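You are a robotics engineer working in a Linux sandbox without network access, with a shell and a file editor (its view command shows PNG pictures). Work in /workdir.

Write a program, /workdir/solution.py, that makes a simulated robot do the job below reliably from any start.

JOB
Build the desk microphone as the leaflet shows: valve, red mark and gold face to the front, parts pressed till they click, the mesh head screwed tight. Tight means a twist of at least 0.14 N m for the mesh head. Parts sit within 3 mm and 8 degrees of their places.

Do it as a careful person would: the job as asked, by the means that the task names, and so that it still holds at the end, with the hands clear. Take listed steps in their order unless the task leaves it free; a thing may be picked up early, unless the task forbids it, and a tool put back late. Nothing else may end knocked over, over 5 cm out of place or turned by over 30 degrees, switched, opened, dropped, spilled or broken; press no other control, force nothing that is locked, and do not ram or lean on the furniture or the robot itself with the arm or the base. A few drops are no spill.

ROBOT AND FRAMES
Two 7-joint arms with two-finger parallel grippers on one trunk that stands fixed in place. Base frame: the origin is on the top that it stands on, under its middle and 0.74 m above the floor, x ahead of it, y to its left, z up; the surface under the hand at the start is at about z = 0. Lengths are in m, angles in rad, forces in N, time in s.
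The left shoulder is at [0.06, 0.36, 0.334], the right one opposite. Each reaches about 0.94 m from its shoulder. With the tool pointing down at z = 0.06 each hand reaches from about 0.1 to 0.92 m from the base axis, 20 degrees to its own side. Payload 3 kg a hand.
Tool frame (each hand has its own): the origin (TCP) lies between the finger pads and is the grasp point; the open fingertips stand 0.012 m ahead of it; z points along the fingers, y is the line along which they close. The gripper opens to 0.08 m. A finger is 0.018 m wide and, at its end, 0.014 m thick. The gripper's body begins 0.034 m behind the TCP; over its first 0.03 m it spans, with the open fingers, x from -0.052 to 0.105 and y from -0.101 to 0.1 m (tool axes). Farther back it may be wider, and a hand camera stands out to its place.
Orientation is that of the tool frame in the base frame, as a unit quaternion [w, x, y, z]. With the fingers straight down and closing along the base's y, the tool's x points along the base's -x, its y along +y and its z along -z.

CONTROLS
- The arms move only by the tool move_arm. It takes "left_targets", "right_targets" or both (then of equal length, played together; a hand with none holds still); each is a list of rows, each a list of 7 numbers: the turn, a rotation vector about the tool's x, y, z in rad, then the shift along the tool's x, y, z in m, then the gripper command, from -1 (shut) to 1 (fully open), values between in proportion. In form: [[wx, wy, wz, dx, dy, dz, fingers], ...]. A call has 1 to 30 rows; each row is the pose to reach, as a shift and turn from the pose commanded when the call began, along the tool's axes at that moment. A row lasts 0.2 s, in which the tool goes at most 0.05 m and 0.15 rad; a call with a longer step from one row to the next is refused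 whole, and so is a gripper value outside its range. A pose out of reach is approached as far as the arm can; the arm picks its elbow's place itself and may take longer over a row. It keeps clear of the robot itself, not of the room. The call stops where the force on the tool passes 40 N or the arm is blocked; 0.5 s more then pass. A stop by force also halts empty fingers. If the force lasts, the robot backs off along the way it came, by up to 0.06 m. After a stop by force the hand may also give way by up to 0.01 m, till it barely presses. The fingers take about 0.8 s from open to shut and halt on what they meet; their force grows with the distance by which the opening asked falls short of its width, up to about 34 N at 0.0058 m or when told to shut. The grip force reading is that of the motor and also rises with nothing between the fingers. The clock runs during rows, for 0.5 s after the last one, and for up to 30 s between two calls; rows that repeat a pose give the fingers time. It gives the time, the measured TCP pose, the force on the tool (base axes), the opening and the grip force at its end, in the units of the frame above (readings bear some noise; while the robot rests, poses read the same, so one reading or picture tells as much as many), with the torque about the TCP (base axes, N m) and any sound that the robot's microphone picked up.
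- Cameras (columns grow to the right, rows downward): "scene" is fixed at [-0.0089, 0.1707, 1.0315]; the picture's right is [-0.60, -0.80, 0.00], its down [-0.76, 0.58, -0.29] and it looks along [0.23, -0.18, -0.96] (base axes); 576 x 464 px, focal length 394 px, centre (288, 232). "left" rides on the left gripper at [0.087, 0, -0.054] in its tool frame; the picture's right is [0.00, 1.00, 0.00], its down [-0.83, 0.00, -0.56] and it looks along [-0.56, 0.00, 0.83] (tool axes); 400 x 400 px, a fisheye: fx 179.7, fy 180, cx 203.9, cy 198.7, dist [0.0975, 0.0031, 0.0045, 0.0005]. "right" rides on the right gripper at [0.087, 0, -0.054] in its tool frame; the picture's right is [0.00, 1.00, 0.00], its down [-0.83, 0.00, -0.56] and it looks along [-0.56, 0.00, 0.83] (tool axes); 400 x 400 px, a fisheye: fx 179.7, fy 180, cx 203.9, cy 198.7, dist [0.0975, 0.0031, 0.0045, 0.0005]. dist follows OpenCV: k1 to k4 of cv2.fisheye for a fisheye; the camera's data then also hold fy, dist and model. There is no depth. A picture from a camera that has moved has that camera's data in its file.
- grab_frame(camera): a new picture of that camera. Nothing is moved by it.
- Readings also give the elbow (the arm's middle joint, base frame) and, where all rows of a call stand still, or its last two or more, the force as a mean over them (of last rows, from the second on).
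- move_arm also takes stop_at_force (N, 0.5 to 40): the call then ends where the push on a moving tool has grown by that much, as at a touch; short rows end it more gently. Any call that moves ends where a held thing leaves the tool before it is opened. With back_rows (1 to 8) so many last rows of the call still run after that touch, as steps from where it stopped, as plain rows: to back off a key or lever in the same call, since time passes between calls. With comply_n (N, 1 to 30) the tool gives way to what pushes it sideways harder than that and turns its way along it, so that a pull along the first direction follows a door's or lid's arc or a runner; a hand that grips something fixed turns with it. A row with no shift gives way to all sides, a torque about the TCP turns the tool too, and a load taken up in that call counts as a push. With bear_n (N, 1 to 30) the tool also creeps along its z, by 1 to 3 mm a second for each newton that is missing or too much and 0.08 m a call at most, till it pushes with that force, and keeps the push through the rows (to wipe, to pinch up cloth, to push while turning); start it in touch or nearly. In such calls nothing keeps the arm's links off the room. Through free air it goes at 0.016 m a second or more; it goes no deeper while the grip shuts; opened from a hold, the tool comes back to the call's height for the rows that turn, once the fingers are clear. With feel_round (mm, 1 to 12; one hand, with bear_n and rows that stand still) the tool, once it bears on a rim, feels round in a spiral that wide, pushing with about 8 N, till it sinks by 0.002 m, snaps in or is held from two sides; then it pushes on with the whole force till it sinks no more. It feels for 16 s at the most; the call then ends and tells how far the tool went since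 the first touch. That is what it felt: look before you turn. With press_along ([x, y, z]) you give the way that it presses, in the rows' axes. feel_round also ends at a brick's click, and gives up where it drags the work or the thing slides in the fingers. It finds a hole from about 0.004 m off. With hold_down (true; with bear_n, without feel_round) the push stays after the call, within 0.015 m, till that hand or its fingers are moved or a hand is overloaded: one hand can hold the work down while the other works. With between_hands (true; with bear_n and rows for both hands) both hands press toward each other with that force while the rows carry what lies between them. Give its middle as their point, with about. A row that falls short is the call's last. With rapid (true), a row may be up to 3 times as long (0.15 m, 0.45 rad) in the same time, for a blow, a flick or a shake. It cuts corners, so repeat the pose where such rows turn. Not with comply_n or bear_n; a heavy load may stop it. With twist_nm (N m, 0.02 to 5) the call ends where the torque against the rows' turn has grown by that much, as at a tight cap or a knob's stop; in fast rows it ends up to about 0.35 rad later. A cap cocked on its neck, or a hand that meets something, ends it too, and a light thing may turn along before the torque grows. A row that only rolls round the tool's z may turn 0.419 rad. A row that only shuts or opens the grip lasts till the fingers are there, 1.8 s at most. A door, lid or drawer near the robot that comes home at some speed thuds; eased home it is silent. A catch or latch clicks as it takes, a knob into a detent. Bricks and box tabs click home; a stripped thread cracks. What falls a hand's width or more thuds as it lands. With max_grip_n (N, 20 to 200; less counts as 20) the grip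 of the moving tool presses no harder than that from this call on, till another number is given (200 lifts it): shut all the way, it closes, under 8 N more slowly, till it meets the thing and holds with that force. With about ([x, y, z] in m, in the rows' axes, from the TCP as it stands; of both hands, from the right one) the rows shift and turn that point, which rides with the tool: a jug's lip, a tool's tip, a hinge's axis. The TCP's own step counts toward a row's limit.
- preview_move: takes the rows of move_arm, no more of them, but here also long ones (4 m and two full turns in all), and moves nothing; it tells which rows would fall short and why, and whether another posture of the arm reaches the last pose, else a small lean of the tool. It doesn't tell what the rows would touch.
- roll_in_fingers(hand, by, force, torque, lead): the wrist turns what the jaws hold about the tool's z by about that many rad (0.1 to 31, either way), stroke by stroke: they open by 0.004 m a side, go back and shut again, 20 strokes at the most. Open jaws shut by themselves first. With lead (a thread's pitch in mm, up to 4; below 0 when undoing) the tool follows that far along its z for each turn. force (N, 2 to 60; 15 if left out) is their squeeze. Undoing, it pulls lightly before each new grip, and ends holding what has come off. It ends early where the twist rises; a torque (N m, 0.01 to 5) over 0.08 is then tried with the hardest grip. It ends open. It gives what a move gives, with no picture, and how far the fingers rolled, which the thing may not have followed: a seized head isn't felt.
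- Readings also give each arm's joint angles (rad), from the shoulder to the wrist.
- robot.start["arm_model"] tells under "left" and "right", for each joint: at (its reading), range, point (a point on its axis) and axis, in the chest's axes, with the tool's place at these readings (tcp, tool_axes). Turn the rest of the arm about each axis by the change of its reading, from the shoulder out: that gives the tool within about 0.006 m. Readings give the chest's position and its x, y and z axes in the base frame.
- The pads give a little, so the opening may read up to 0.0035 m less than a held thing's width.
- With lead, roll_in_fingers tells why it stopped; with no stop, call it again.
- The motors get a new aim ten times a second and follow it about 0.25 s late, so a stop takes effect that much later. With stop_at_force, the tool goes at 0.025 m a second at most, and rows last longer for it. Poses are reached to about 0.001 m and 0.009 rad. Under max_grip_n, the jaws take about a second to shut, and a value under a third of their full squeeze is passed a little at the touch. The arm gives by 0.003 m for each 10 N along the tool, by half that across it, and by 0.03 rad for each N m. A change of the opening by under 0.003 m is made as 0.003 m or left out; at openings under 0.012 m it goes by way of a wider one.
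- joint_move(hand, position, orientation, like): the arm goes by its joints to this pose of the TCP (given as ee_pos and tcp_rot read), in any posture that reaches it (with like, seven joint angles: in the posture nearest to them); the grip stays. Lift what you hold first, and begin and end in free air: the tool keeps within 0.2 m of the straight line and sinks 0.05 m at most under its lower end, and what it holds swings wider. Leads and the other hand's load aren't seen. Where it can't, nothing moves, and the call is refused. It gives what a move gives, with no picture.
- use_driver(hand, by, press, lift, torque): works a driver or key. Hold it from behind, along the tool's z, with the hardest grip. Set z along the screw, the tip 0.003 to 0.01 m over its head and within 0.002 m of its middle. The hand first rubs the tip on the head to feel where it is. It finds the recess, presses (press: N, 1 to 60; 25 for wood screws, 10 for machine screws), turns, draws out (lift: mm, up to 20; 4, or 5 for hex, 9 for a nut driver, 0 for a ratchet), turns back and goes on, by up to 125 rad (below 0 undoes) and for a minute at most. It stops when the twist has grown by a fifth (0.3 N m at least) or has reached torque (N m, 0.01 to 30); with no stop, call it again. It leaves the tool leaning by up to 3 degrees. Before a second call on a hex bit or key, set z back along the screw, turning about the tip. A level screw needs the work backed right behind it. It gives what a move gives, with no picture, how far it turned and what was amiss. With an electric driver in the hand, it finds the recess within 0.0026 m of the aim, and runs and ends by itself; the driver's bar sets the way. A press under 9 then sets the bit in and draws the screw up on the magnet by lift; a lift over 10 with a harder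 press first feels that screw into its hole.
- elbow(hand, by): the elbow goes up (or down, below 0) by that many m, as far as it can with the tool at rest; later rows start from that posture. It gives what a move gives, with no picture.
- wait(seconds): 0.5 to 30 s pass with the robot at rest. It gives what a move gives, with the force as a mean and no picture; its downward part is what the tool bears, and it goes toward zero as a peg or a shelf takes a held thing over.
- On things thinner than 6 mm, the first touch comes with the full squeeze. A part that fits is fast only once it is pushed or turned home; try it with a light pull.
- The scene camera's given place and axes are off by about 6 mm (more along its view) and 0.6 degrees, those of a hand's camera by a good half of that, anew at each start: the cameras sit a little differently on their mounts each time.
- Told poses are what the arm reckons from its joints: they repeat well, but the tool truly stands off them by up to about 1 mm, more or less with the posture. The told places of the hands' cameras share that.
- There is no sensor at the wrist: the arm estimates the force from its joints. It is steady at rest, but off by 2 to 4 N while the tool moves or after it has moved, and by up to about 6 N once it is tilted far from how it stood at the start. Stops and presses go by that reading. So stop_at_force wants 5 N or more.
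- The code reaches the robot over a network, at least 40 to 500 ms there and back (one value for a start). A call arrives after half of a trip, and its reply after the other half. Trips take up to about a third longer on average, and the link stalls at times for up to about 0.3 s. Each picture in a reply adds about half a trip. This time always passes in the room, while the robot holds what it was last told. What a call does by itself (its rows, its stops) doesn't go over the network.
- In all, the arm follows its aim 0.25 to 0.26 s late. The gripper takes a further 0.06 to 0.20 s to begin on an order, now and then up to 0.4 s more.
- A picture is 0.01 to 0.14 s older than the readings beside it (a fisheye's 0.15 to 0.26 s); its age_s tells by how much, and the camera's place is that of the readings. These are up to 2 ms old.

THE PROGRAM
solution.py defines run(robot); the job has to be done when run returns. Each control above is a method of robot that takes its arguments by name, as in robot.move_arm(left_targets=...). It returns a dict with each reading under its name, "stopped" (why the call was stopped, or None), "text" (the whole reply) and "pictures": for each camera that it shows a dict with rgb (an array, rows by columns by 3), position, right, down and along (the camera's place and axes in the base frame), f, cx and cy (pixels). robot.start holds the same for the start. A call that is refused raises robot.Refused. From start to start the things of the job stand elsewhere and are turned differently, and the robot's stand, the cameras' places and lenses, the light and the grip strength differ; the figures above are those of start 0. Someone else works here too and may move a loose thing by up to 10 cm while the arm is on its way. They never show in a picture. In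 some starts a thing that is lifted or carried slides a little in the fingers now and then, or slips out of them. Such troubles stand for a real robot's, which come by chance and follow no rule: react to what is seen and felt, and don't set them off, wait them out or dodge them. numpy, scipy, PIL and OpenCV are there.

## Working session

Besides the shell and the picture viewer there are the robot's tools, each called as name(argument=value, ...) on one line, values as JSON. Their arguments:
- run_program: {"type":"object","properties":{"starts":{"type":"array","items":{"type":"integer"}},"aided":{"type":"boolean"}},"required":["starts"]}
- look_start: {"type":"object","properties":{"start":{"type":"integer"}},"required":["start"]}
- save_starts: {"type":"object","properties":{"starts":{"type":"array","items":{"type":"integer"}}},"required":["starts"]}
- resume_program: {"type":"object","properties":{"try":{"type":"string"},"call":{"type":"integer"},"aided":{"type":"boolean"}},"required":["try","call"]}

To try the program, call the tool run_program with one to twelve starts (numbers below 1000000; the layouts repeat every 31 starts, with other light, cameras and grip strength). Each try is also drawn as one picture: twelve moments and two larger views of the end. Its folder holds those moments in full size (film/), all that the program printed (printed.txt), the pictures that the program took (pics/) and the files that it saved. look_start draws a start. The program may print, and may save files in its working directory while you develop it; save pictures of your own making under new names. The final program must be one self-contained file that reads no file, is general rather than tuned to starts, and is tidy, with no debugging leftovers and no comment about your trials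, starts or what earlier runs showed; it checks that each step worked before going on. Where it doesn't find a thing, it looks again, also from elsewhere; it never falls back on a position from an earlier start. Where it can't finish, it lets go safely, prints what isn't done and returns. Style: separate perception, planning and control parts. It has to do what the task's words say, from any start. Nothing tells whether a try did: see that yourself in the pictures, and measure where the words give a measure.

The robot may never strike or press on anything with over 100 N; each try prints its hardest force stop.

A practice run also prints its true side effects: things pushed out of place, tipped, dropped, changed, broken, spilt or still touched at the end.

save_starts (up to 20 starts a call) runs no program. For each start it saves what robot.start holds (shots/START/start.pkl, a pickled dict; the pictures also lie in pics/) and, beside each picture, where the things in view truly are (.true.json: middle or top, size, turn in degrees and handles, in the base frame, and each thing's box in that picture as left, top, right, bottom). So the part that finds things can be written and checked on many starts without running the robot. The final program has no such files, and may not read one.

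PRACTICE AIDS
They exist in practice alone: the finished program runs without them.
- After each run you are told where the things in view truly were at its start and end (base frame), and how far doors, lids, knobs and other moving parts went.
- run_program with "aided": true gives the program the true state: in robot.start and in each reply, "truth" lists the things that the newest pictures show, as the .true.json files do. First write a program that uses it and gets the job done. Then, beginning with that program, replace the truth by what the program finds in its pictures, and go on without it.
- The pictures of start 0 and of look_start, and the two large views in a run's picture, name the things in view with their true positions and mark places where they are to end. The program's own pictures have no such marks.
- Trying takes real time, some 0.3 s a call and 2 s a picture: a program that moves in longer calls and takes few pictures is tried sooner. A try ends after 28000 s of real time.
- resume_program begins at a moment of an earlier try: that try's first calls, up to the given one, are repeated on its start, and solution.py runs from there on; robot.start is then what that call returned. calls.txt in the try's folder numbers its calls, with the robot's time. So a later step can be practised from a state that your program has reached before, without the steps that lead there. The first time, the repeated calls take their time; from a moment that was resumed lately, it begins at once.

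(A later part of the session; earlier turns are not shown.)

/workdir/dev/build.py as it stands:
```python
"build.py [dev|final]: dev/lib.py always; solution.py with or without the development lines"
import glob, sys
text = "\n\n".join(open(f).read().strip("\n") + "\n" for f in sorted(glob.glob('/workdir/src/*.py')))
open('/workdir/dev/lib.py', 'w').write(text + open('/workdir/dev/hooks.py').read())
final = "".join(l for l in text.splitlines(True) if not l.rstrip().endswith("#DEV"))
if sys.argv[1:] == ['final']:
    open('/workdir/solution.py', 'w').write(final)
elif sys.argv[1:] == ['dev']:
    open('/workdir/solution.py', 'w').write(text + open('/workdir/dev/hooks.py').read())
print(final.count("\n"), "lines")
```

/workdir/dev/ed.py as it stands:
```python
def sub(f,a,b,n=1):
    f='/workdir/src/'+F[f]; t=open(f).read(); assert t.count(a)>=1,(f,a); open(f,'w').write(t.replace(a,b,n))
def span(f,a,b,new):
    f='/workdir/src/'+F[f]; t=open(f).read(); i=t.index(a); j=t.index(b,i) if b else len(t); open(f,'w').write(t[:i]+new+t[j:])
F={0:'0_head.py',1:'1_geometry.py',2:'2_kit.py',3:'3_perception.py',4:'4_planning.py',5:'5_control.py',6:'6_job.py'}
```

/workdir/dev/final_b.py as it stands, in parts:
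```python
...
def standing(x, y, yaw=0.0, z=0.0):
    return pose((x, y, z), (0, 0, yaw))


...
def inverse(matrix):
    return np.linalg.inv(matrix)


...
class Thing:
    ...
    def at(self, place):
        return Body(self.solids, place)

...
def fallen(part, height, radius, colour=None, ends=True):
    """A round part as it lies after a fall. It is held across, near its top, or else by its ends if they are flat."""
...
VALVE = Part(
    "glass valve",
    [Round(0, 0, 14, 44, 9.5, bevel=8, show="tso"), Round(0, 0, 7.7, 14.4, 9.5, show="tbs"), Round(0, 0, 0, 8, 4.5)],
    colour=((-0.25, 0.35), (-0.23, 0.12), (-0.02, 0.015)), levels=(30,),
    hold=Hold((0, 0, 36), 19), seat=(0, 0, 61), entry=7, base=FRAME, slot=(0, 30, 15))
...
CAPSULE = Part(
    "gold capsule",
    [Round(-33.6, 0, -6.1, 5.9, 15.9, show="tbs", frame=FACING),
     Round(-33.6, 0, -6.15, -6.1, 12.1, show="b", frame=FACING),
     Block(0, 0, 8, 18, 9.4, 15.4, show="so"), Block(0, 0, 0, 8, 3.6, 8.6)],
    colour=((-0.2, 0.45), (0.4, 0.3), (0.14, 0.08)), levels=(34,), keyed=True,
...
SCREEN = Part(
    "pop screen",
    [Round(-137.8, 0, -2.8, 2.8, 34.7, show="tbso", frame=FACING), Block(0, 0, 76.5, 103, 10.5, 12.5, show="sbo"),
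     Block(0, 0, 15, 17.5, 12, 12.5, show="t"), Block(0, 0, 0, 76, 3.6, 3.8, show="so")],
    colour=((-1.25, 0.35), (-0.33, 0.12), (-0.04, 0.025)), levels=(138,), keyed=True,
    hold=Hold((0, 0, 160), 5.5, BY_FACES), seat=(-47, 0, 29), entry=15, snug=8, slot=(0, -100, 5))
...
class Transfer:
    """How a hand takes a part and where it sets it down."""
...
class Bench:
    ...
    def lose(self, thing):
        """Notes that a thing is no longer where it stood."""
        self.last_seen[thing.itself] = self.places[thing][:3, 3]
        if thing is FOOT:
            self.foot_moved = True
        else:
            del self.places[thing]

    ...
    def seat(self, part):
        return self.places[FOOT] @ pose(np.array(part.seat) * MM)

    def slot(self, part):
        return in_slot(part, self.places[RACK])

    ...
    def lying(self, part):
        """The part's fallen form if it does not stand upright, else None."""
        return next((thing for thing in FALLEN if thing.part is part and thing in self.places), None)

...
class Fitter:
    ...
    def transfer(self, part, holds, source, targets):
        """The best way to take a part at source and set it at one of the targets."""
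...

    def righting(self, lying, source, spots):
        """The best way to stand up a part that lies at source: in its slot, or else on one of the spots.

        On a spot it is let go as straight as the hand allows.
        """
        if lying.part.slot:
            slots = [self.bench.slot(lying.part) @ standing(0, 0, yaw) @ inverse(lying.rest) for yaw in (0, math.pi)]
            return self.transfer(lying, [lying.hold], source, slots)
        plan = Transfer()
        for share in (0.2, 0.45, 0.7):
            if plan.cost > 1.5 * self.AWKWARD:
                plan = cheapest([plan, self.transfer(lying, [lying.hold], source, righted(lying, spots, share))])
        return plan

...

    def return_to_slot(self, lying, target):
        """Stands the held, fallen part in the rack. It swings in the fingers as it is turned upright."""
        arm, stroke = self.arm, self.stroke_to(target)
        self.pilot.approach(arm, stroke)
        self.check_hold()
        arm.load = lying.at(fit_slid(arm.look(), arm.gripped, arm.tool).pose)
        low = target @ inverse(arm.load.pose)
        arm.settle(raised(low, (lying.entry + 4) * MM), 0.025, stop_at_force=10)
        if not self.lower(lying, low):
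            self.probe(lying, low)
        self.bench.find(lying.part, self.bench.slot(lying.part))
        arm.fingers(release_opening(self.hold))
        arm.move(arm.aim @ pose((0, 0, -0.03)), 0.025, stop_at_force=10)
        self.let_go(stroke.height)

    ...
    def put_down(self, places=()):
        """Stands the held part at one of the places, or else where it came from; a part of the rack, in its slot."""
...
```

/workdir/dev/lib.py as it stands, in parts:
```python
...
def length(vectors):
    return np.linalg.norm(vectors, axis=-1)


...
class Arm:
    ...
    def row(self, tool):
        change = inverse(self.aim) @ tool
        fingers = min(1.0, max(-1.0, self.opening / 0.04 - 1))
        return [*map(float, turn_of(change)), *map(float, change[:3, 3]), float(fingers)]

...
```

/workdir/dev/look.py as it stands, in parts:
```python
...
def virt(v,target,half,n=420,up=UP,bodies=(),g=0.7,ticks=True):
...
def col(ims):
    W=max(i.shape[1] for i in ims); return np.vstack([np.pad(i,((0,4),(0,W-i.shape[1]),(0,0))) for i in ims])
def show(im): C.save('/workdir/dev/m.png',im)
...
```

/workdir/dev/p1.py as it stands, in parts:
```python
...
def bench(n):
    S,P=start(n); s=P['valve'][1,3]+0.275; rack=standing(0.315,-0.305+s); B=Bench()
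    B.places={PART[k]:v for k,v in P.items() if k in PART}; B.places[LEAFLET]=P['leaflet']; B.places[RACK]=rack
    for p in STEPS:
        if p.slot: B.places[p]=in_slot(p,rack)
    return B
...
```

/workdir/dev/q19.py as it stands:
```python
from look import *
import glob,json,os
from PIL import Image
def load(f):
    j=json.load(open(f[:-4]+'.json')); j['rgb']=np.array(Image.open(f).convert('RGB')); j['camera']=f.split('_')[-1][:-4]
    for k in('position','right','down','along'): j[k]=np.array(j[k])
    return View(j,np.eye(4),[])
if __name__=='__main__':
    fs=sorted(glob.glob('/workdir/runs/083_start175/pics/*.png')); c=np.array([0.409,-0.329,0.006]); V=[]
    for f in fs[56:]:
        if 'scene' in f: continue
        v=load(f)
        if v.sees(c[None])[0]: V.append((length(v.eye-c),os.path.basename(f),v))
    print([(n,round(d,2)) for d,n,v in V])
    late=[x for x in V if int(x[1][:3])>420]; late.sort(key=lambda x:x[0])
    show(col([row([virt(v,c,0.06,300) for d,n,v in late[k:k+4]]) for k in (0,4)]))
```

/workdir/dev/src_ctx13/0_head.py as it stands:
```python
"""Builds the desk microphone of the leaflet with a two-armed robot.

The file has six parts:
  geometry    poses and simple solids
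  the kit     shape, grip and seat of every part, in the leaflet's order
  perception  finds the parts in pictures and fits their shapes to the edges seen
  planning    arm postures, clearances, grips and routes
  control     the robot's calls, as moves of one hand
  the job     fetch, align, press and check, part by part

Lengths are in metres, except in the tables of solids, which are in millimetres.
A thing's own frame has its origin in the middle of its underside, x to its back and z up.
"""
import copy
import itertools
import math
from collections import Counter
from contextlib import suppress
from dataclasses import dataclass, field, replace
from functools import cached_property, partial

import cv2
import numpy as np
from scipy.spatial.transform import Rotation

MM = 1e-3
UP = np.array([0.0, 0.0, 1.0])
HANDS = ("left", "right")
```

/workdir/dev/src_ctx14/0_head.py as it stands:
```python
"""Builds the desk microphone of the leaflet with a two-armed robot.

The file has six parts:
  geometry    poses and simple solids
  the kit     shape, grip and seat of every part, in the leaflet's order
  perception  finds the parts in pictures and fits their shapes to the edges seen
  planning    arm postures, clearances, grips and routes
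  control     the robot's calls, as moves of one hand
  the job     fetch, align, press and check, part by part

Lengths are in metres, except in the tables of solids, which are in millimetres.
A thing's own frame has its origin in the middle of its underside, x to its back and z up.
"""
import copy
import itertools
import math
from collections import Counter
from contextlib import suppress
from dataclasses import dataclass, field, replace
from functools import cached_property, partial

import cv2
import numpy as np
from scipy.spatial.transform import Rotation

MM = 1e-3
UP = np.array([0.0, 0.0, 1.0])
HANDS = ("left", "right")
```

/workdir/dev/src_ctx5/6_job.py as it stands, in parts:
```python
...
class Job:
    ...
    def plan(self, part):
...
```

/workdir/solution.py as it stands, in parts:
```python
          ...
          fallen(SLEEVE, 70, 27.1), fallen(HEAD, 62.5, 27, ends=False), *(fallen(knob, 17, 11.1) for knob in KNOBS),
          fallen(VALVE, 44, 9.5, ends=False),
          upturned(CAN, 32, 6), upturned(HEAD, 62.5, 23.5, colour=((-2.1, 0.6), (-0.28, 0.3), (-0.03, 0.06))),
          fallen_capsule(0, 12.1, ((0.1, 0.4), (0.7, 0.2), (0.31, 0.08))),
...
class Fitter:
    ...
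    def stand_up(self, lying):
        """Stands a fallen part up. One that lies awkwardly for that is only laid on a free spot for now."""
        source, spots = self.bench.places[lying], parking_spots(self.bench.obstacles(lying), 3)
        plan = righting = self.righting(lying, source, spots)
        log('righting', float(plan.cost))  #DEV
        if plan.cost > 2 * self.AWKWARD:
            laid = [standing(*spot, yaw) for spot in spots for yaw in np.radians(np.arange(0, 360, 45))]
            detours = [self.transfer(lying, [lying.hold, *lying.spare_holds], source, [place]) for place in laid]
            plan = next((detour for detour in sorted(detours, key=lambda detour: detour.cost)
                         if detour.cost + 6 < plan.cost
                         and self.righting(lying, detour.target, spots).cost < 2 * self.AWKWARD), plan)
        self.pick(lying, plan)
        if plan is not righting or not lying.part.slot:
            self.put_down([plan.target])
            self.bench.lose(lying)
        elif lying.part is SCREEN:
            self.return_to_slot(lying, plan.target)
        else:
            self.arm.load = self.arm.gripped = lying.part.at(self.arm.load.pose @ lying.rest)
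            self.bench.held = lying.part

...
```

resume_program(try="076_start152", call=211, aided=true)

```text
start 152: the program ran to its end; ended at 791 s after 145 calls; force stops 0; side effects: none; picture: runs/087_start152/film.png
truly, at the start (base frame, m): microphone foot middle [0.24, -0.055, 0.025], turned -85.0 degrees; damper ring middle [0.115, 0.057, 0.005], turned -121.0 degrees; green amplifier board middle [0.32, -0.21, 0.036], turned -90.0 degrees; body sleeve middle [0.098, 0.149, 0.035], turned -73.0 degrees; transformer can middle [0.377, 0.035, 0.016], turned -111.0 degrees; microphone frame middle [0.242, -0.192, 0.041], turned -104.0 degrees; glass valve middle [0.315, -0.275, 0.038], turned -90.0 degrees; head plate middle [0.193, -0.316, 0.011], turned -121.0 degrees; gold capsule middle [0.315, -0.33, 0.037], turned -90.0 degrees; mesh head middle [0.237, 0.164, 0.032], turned -93.0 degrees; cream knob middle [0.336, 0.134, 0.009], turned -80.0 degrees; cream knob middle [0.307, 0.203, 0.009], turned -71.0 degrees; pop screen middle [0.315, -0.405, 0.091], turned -90.0 degrees; microphone leaflet middle [0.545, -0.019, 0.133], turned -84.0 degrees
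truly, at the end (base frame, m): microphone foot middle [0.24, -0.055, 0.025], turned -85.0 degrees; damper ring middle [0.253, -0.053, 0.033], turned -55.0 degrees; green amplifier board middle [0.261, -0.052, 0.089], turned -85.0 degrees; body sleeve middle [0.098, 0.149, 0.035], turned -73.0 degrees; transformer can middle [0.273, 0.003, 0.045], turned -135.0 degrees; microphone frame middle [0.252, -0.053, 0.079], turned -85.0 degrees; glass valve middle [0.39, -0.245, 0.023], turned -90.0 degrees; head plate middle [0.193, -0.316, 0.011], turned -121.0 degrees; gold capsule middle [0.315, -0.33, 0.037], turned -90.0 degrees; mesh head middle [0.237, 0.164, 0.032], turned -93.0 degrees; cream knob middle [0.336, 0.134, 0.009], turned -80.0 degrees; cream knob middle [0.307, 0.203, 0.009], turned -71.0 degrees; pop screen middle [0.315, -0.405, 0.091], turned -90.0 degrees
Trying again: dropped.
Trying again: neither hand can get at the fallen glass valve.
Trying again: neither hand can get at the fallen glass valve.
Trying again: neither hand can get at the fallen glass valve.
Trying again: neither hand can get at the fallen glass valve.
Trying again: neither hand can get at the fallen glass valve.
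Trying again: neither hand can get at the fallen glass valve.
Stopped: neither hand can get at the fallen glass valve. Not done: fit the glass valve.
```

```bash
cd /workdir && dev/L 087_start152 220 | head -50; cd dev; cat > q25.py <<'EOF'
from q19 import *
ims=[]
run,c=sys.argv[1],np.array(eval(sys.argv[2]))
V=[load(f) for f in sorted(glob.glob(f'/workdir/runs/{run}/pics/*.png')) if 'scene' not in f]
V=[v for v in V if length(v.eye-c)<0.3][int(sys.argv[3]):][:8]
show(col([row([virt(v,c,float(sys.argv[4]),300) for v in V[k:k+4]]) for k in range(0,len(V),4)]))
EOF
python q25.py 087_start152 '(0.39,-0.245,0.02)' 3 0.05
```

```text
 0 0 ----- fit the glass valve
 0 0 plan glass valve left cost 3.51 pitch 0 [1.2 0.7 0. 1.7 -0. 0.8 0.7] slack 4
 4 0 racked [314.2 -274.2 15.] [-0. -0. -0.3] 0.61 48
 8 0 racked [313.8 -273.7 15.] [-0. -0. -0.3] 0.69 63
 8 0 at grip [-0.5 -0.1 -0.5] [-0.1 -0.1 0.3]
 9 280 gripped gap 18.1 25.90 [0.4, 0.5, 1.0]
 13 286 FAKE rdrop glass valve [75. 30.]
 14 288 ~ move_arm heard: thud
 18 0 FAKE fell [([0.39, -0.245, 0.023], 0)]
 18 0 TROUBLE dropped
 22 0 search fallen glass valve [403.1 -255.3 0.] [0. 0. 133.1] 0.56 0.53 1
 25 0 search fallen glass valve [391.9 -252.7 0.] [0. 0. -13.2] 0.46 0.48 2
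 28 0 search fallen glass valve [713.9 -429.3 0.] [0. 0. 127.8] 0.42 0.49 0
 34 0 search fallen glass valve [158.3 -337.3 0.] [0. 0. 83.] 0.54 0.41 0
 40 0 search fallen glass valve [121.1 -375.6 0.] [-0. -0. -103.5] 0.53 0.42 1
 44 0 search fallen glass valve [73.1 -43.9 0.] [-0. -0. -96.8] 0.51 0.39 0
 47 0 search fallen glass valve [250. 269. 0.] [0. 0. 169.2] 0.55 0.42 0
 53 0 search fallen glass valve [51.7 273.9 0.] [0. 0. -6.1] 0.67 0.49 1
 56 0 search fallen glass valve [50.9 274.3 0.] [0. 0. -9.5] 0.55 0.46 2
 60 0 search fallen glass valve [41.8 276.4 0.] [0. 0. -16.1] 0.53 0.49 3
 60 0 righting inf
 60 0 TROUBLE neither hand can get at the fallen glass valve
 63 0 search fallen glass valve [55.2 275.7 0.] [0. 0. 172.5] 0.43 0.40 1
 66 0 search fallen glass valve [52.6 276.2 0.] [0. 0. -1.1] 0.58 0.46 2
 69 0 search fallen glass valve [52.7 276.7 0.] [0. 0. -15.3] 0.60 0.45 3
 69 0 righting inf
 69 0 TROUBLE neither hand can get at the fallen glass valve
 72 0 search fallen glass valve [52.6 275.2 0.] [0. 0. -6.5] 0.50 0.40 1
 75 0 search fallen glass valve [290.8 163. 0.] [0. 0. 33.8] 0.57 0.47 1
 78 0 search fallen glass valve [454.4 -46.6 0.] [-0. -0. -117.6] 0.41 0.52 0
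 81 0 search fallen glass valve [294.8 -32.5 0.] [0. 0. -87.] 0.65 0.47 0
 87 0 search fallen glass valve [389.7 -312.6 0.] [0. 0. -88.4] 0.57 0.54 0
 90 0 search fallen glass valve [390.2 -260.9 0.] [0. 0. -82.8] 0.55 0.54 1
 93 0 search fallen glass valve [392.4 -255.9 0.] [0. 0. -63.] 0.39 0.51 2
 96 0 search fallen glass valve [458.1 -45.8 0.] [0. 0. 94.7] 0.49 0.50 1
 99 0 search fallen glass valve [724.1 -248. 0.] [0. 0. 130.4] 0.41 0.51 0
103 0 search fallen glass valve [458.2 -45.8 0.] [0. 0. 94.8] 0.53 0.47 2
108 0 search fallen glass valve [43. 276.1 0.] [0. 0. -7.3] 0.62 0.45 2
108 0 righting inf
108 0 TROUBLE neither hand can get at the fallen glass valve
111 0 search fallen glass valve [57.6 273.3 0.] [0. 0. -10.1] 0.59 0.36 1
115 0 search fallen glass valve [50.6 274.4 0.] [0. 0. -13.3] 0.61 0.45 2
115 0 righting inf
115 0 TROUBLE neither hand can get at the fallen glass valve
118 0 search fallen glass valve [48.9 273.9 0.] [0. 0. -6.] 0.52 0.45 1
121 0 search fallen glass valve [48.5 277.1 0.] [0. 0. -3.5] 0.51 0.44 2
124 0 search fallen glass valve [122.8 365.4 0.] [0. 0. -81.5] 0.71 0.35 0
127 0 search fallen glass valve [124.1 355. 0.] [-0. -0. -93.2] 0.64 0.38 3
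127 0 righting inf
127 0 TROUBLE neither hand can get at the fallen glass valve
```

View /workdir/dev/m.png

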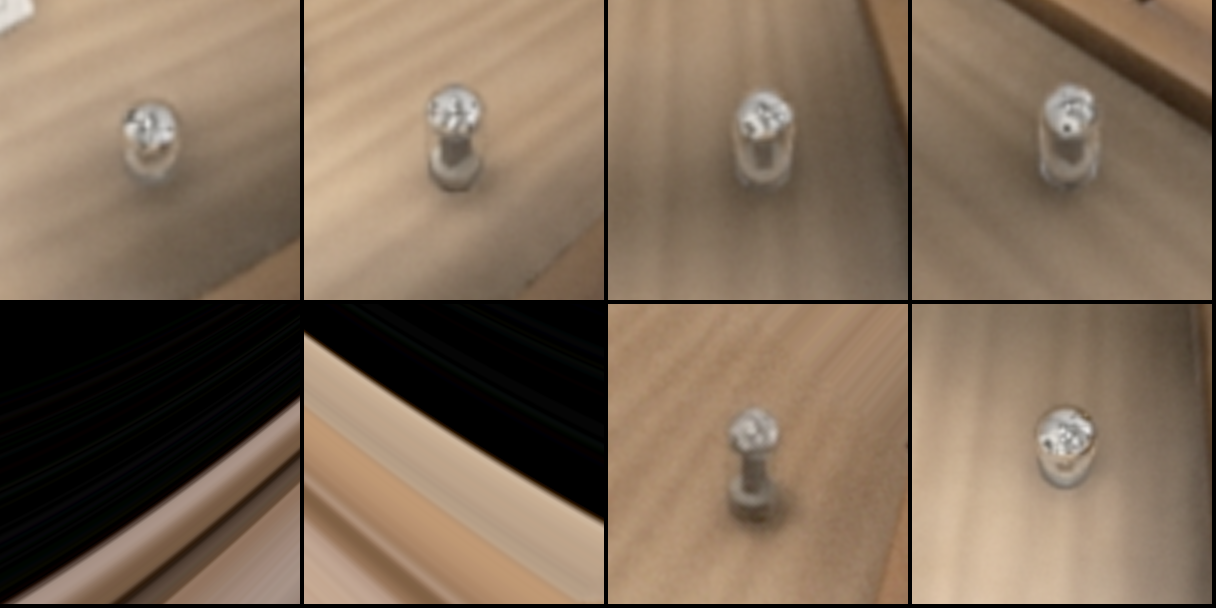

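```bash
cd /workdir/dev && cat > e.py <<'EOF'
from ed import *
sub(2,'''          fallen(VALVE, 44, 9.5, ends=False),
''','')
span(6,'''    def righting(self''','''        plan = Transfer()
        for share''','''    def righting(self, lying, source, spots):
        """The best way to stand up a part that lies at source.

        The capsule goes straight onto the microphone, and the pop screen back into its slot.
        Any other part is let go on one of the spots, as straight as the hand allows.
        """
        if lying.part is CAPSULE:
            return self.transfer(lying, [lying.hold], source, [self.bench.seat(CAPSULE) @ inverse(lying.rest)])
        if lying.part is SCREEN:
            slots = [self.bench.slot(SCREEN) @ standing(0, 0, yaw) @ inverse(lying.rest) for yaw in (0, math.pi)]
            return self.transfer(lying, [lying.hold], source, slots)
''')
span(6,'''        if plan is not righting or not lying.part.slot:''','''    def return_to_slot''','''        if plan is righting and lying.part is CAPSULE:
            self.arm.load = self.arm.gripped = CAPSULE.at(self.arm.load.pose @ lying.rest)
            self.bench.held = CAPSULE
        elif plan is righting and lying.part is SCREEN:
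            self.return_to_slot(lying, plan.target)
        else:
            self.put_down([plan.target])
            self.bench.lose(lying)

''')
EOF
python e.py; cd .. && python dev/build.py final && diff dev/final_b.py solution.py; awk 'length>120' solution.py
```

```text
2473 lines
351a352,361
> def fallen_capsule(roll, inlay, colour):
>     """The capsule as it lies flat: gold face up, or rolled over by half a turn. It is held by its rim."""
>     rest = pose(UP * 6 * MM) @ FACING @ standing(0, 0, roll) @ pose(-UP * 33.6 * MM)
>     solids = [Round(0, 0, 0, 12, 15.9, show="tbs"), Round(0, 0, 12, 12.1, inlay, show="t"),
>               Block(-20, 0, 1.3, 10.7, 9.6, 15.4, show="tbso"), Block(-28.5, 0, 4.2, 7.8, 7.6, 8.6, show="tbso")]
>     return Fallen("fallen gold capsule", solids, colour, levels=(12,), keyed=True, turn_step=10, entry=CAPSULE.entry,
>                   part=CAPSULE, rest=rest, hold=Hold((0, 0, 13), 32, (0, 15, -15, 180, 165, -165)),
>                   spare_holds=(Hold((0, 0, 13), 32, (45, -45, 135, -135)),))
> 
> 
441a452,453
>           fallen_capsule(0, 12.1, ((0.1, 0.4), (0.7, 0.2), (0.31, 0.08))),
>           fallen_capsule(math.pi, 13.4, ((-0.9, 0.35), (-0.42, 0.12), (-0.03, 0.025))),
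1902c1914
<         if self.arm and (self.badly_held or self.hold is not part.hold):
---
>         if self.arm and (self.badly_held or self.bench.held is not part or self.hold in part.spare_holds):
1948c1960
<         """The best way to stand up a part that lies at source: in its slot, or else on one of the spots.
---
>         """The best way to stand up a part that lies at source.
1950c1962,1963
<         On a spot it is let go as straight as the hand allows.
---
>         The capsule goes straight onto the microphone, and the pop screen back into its slot.
>         Any other part is let go on one of the spots, as straight as the hand allows.
1952,1953c1965,1968
<         if lying.part.slot:
<             slots = [self.bench.slot(lying.part) @ standing(0, 0, yaw) @ inverse(lying.rest) for yaw in (0, math.pi)]
---
>         if lying.part is CAPSULE:
>             return self.transfer(lying, [lying.hold], source, [self.bench.seat(CAPSULE) @ inverse(lying.rest)])
>         if lying.part is SCREEN:
>             slots = [self.bench.slot(SCREEN) @ standing(0, 0, yaw) @ inverse(lying.rest) for yaw in (0, math.pi)]
1972c1987,1990
<         if plan is righting and lying.part.slot:
---
>         if plan is righting and lying.part is CAPSULE:
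>             self.arm.load = self.arm.gripped = CAPSULE.at(self.arm.load.pose @ lying.rest)
>             self.bench.held = CAPSULE
>         elif plan is righting and lying.part is SCREEN:
2276c2294
<     TIGHT = 0.15                      # N m; the reading is noisy, so the head has to bear that in three strokes
---
>     TIGHT = 0.15                      # N m; the reading is noisy, so the head has to bear that in five strokes
2386c2404
<         while sum(twist >= self.TIGHT for twist in twists) < 3:
---
>         while sum(twist >= self.TIGHT for twist in twists) < 5:
2391c2409
<         print(f"The mesh head is tight: it bore {sorted(twists)[-2]:.2f} N m.")
---
>         print(f"The mesh head is tight: it bore {sorted(twists)[-3]:.2f} N m.")
```

```bash
cd /workdir && cp solution.py dev/final_c.py && python dev/resume.py 'fit the gold capsule' 1 076_start152 076_start147 && echo "RDROP={'gold capsule': (5, (0, 0))}" >> solution.py
```

```text
076_start152 call 334 time 421.3 ['334 421.3 s wait']
076_start147 call 369 time 449.4 ['369 449.4 s wait']
```

resume_program(try="076_start147", call=369, aided=true)

```text
start 147: the program ran to its end; ended at 583 s after 110 calls; force stops 0; side effects: none; picture: runs/088_start147/film.png
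truly, at the start (base frame, m): microphone foot middle [0.237, -0.061, 0.025], turned -95.0 degrees; damper ring middle [0.218, 0.067, 0.005], turned -105.0 degrees; green amplifier board middle [0.32, -0.21, 0.036], turned -90.0 degrees; body sleeve middle [0.215, 0.268, 0.035], turned -70.0 degrees; transformer can middle [0.311, 0.098, 0.016], turned -67.0 degrees; microphone frame middle [0.132, -0.207, 0.041], turned -77.0 degrees; glass valve middle [0.315, -0.275, 0.038], turned -90.0 degrees; head plate middle [0.24, -0.279, 0.011], turned -113.0 degrees; gold capsule middle [0.315, -0.33, 0.037], turned -90.0 degrees; mesh head middle [0.189, 0.181, 0.032], turned -112.0 degrees; cream knob middle [0.288, 0.149, 0.009], turned -86.0 degrees; cream knob middle [0.309, 0.239, 0.009], turned -64.0 degrees; pop screen middle [0.315, -0.405, 0.091], turned -90.0 degrees; microphone leaflet middle [0.527, 0.12, 0.133], turned -105.0 degrees
truly, at the end (base frame, m): microphone foot middle [0.237, -0.061, 0.025], turned -95.0 degrees; damper ring middle [0.249, -0.062, 0.033], turned -125.0 degrees; body sleeve middle [0.25, -0.063, 0.091], turned -90.0 degrees; transformer can middle [0.28, -0.011, 0.045], turned -72.0 degrees; microphone frame middle [0.249, -0.062, 0.079], turned -95.0 degrees; head plate middle [0.249, -0.062, 0.131], turned -96.0 degrees; gold capsule middle [0.249, -0.062, 0.158], turned -95.0 degrees; mesh head middle [0.189, 0.181, 0.032], turned -112.0 degrees; cream knob middle [0.288, 0.149, 0.009], turned -86.0 degrees; cream knob middle [0.309, 0.239, 0.009], turned -64.0 degrees; pop screen middle [0.315, -0.405, 0.091], turned -90.0 degrees
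Trying again: dropped.
The microphone is built.
```

```bash
cd /workdir && dev/L 088_start147 200 | head -30; cp dev/final_c.py solution.py
```

```text
 0 0 ----- fit the gold capsule
 0 0 plan gold capsule left cost 2.96 pitch 20 [1. 0.8 0.2 1.7 -0. 0.4 -0.4] slack 2
 4 0 face [314.8 -330.7 12.] [0. 0. -0.3] 0.80 57 [186.847 -297.339 201.535]
 8 0 racked [315.9 -330.6 12.] [0. 0. -0.3] 0.55 53
 12 0 racked [315.5 -330.6 12.] [-0. -0.1 -0.3] 0.63 58
 12 0 at grip [0.2 0.3 0.3] [-0.3 0.2 -0.2]
 13 465 gripped gap 11.5 34.90 [-3.8, -1.6, 0.8]
 17 467 FAKE rdrop gold capsule [0. 0.]
 22 0 FAKE fell [([0.316, -0.33, 0.037], 0)]
 22 0 TROUBLE dropped
 27 0 search gold capsule [316.1 -371.2 20.4] [-68.5 0.6 -0.4] 0.75 0.10 1
 30 0 search gold capsule [314.8 -330. 12.] [-0.2 -0.2 -0.3] 0.63 0.40 2
 30 0 plan gold capsule left cost 2.81 pitch 20 [1. 0.7 0.2 1.7 -0. 0.4 -0.4] slack 3
 34 0 face [315.1 -330.4 12.] [-0.2 -0.2 -0.3] 0.70 56 [185.845 -296.337 201.127]
 38 0 racked [314.9 -330.1 12.] [-0.2 -0.2 -0.3] 0.51 52
 42 0 racked [316. -330.1 12.] [-0. -0.1 -0.3] 0.65 64
 42 0 at grip [-0.1 -1.4 0.2] [-0.2 -0. -0.]
 44 519 gripped gap 11.5 35.30 [-6.9, -4.0, -1.4]
 50 0 TRUE SLIDE [0.5 0.3 0.7] tilt 0
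 50 0 held [0.2 0.2 -0.1] [-0. 0. 0.] 0.40 slid [0. -0. -0.] [-0. 0. 0.] 0.40
 53 0 TRUE SLIDE [0.1 0.2 0.4] tilt 0
 53 0 held [0.9 0.2 0.5] [-0. 0. 0.] 0.40 slid [0. 0. 0.] [-0. -0. 0.] 0.40
 53 0 check foot [237.7 -62. 0.] [0. 0. -4.9] 0.89 66
 53 0 base head plate [0.1 0.9 0.] [0. 0. 0.] 0.60 85
 56 0 TRUE SLIDE [0.7 -0.1 0.5] tilt 0
 56 0 held [0.3 0.3 0.4] [-0. 0. 0.] 0.49 slid [0. -0. 0.] [0. -0. -0.] 0.49
 56 0 check foot [237.8 -61.7 0.] [0. 0. -5.] 0.90 66
 56 0 base head plate [0.4 0.9 0.] [0. 0. 0.] 0.51 75
 58 532 before [0.6 0.3 0.1] [-0.2 0.1 0.3]
 60 534 ~ move_arm STOP 3 (left hand): 
```

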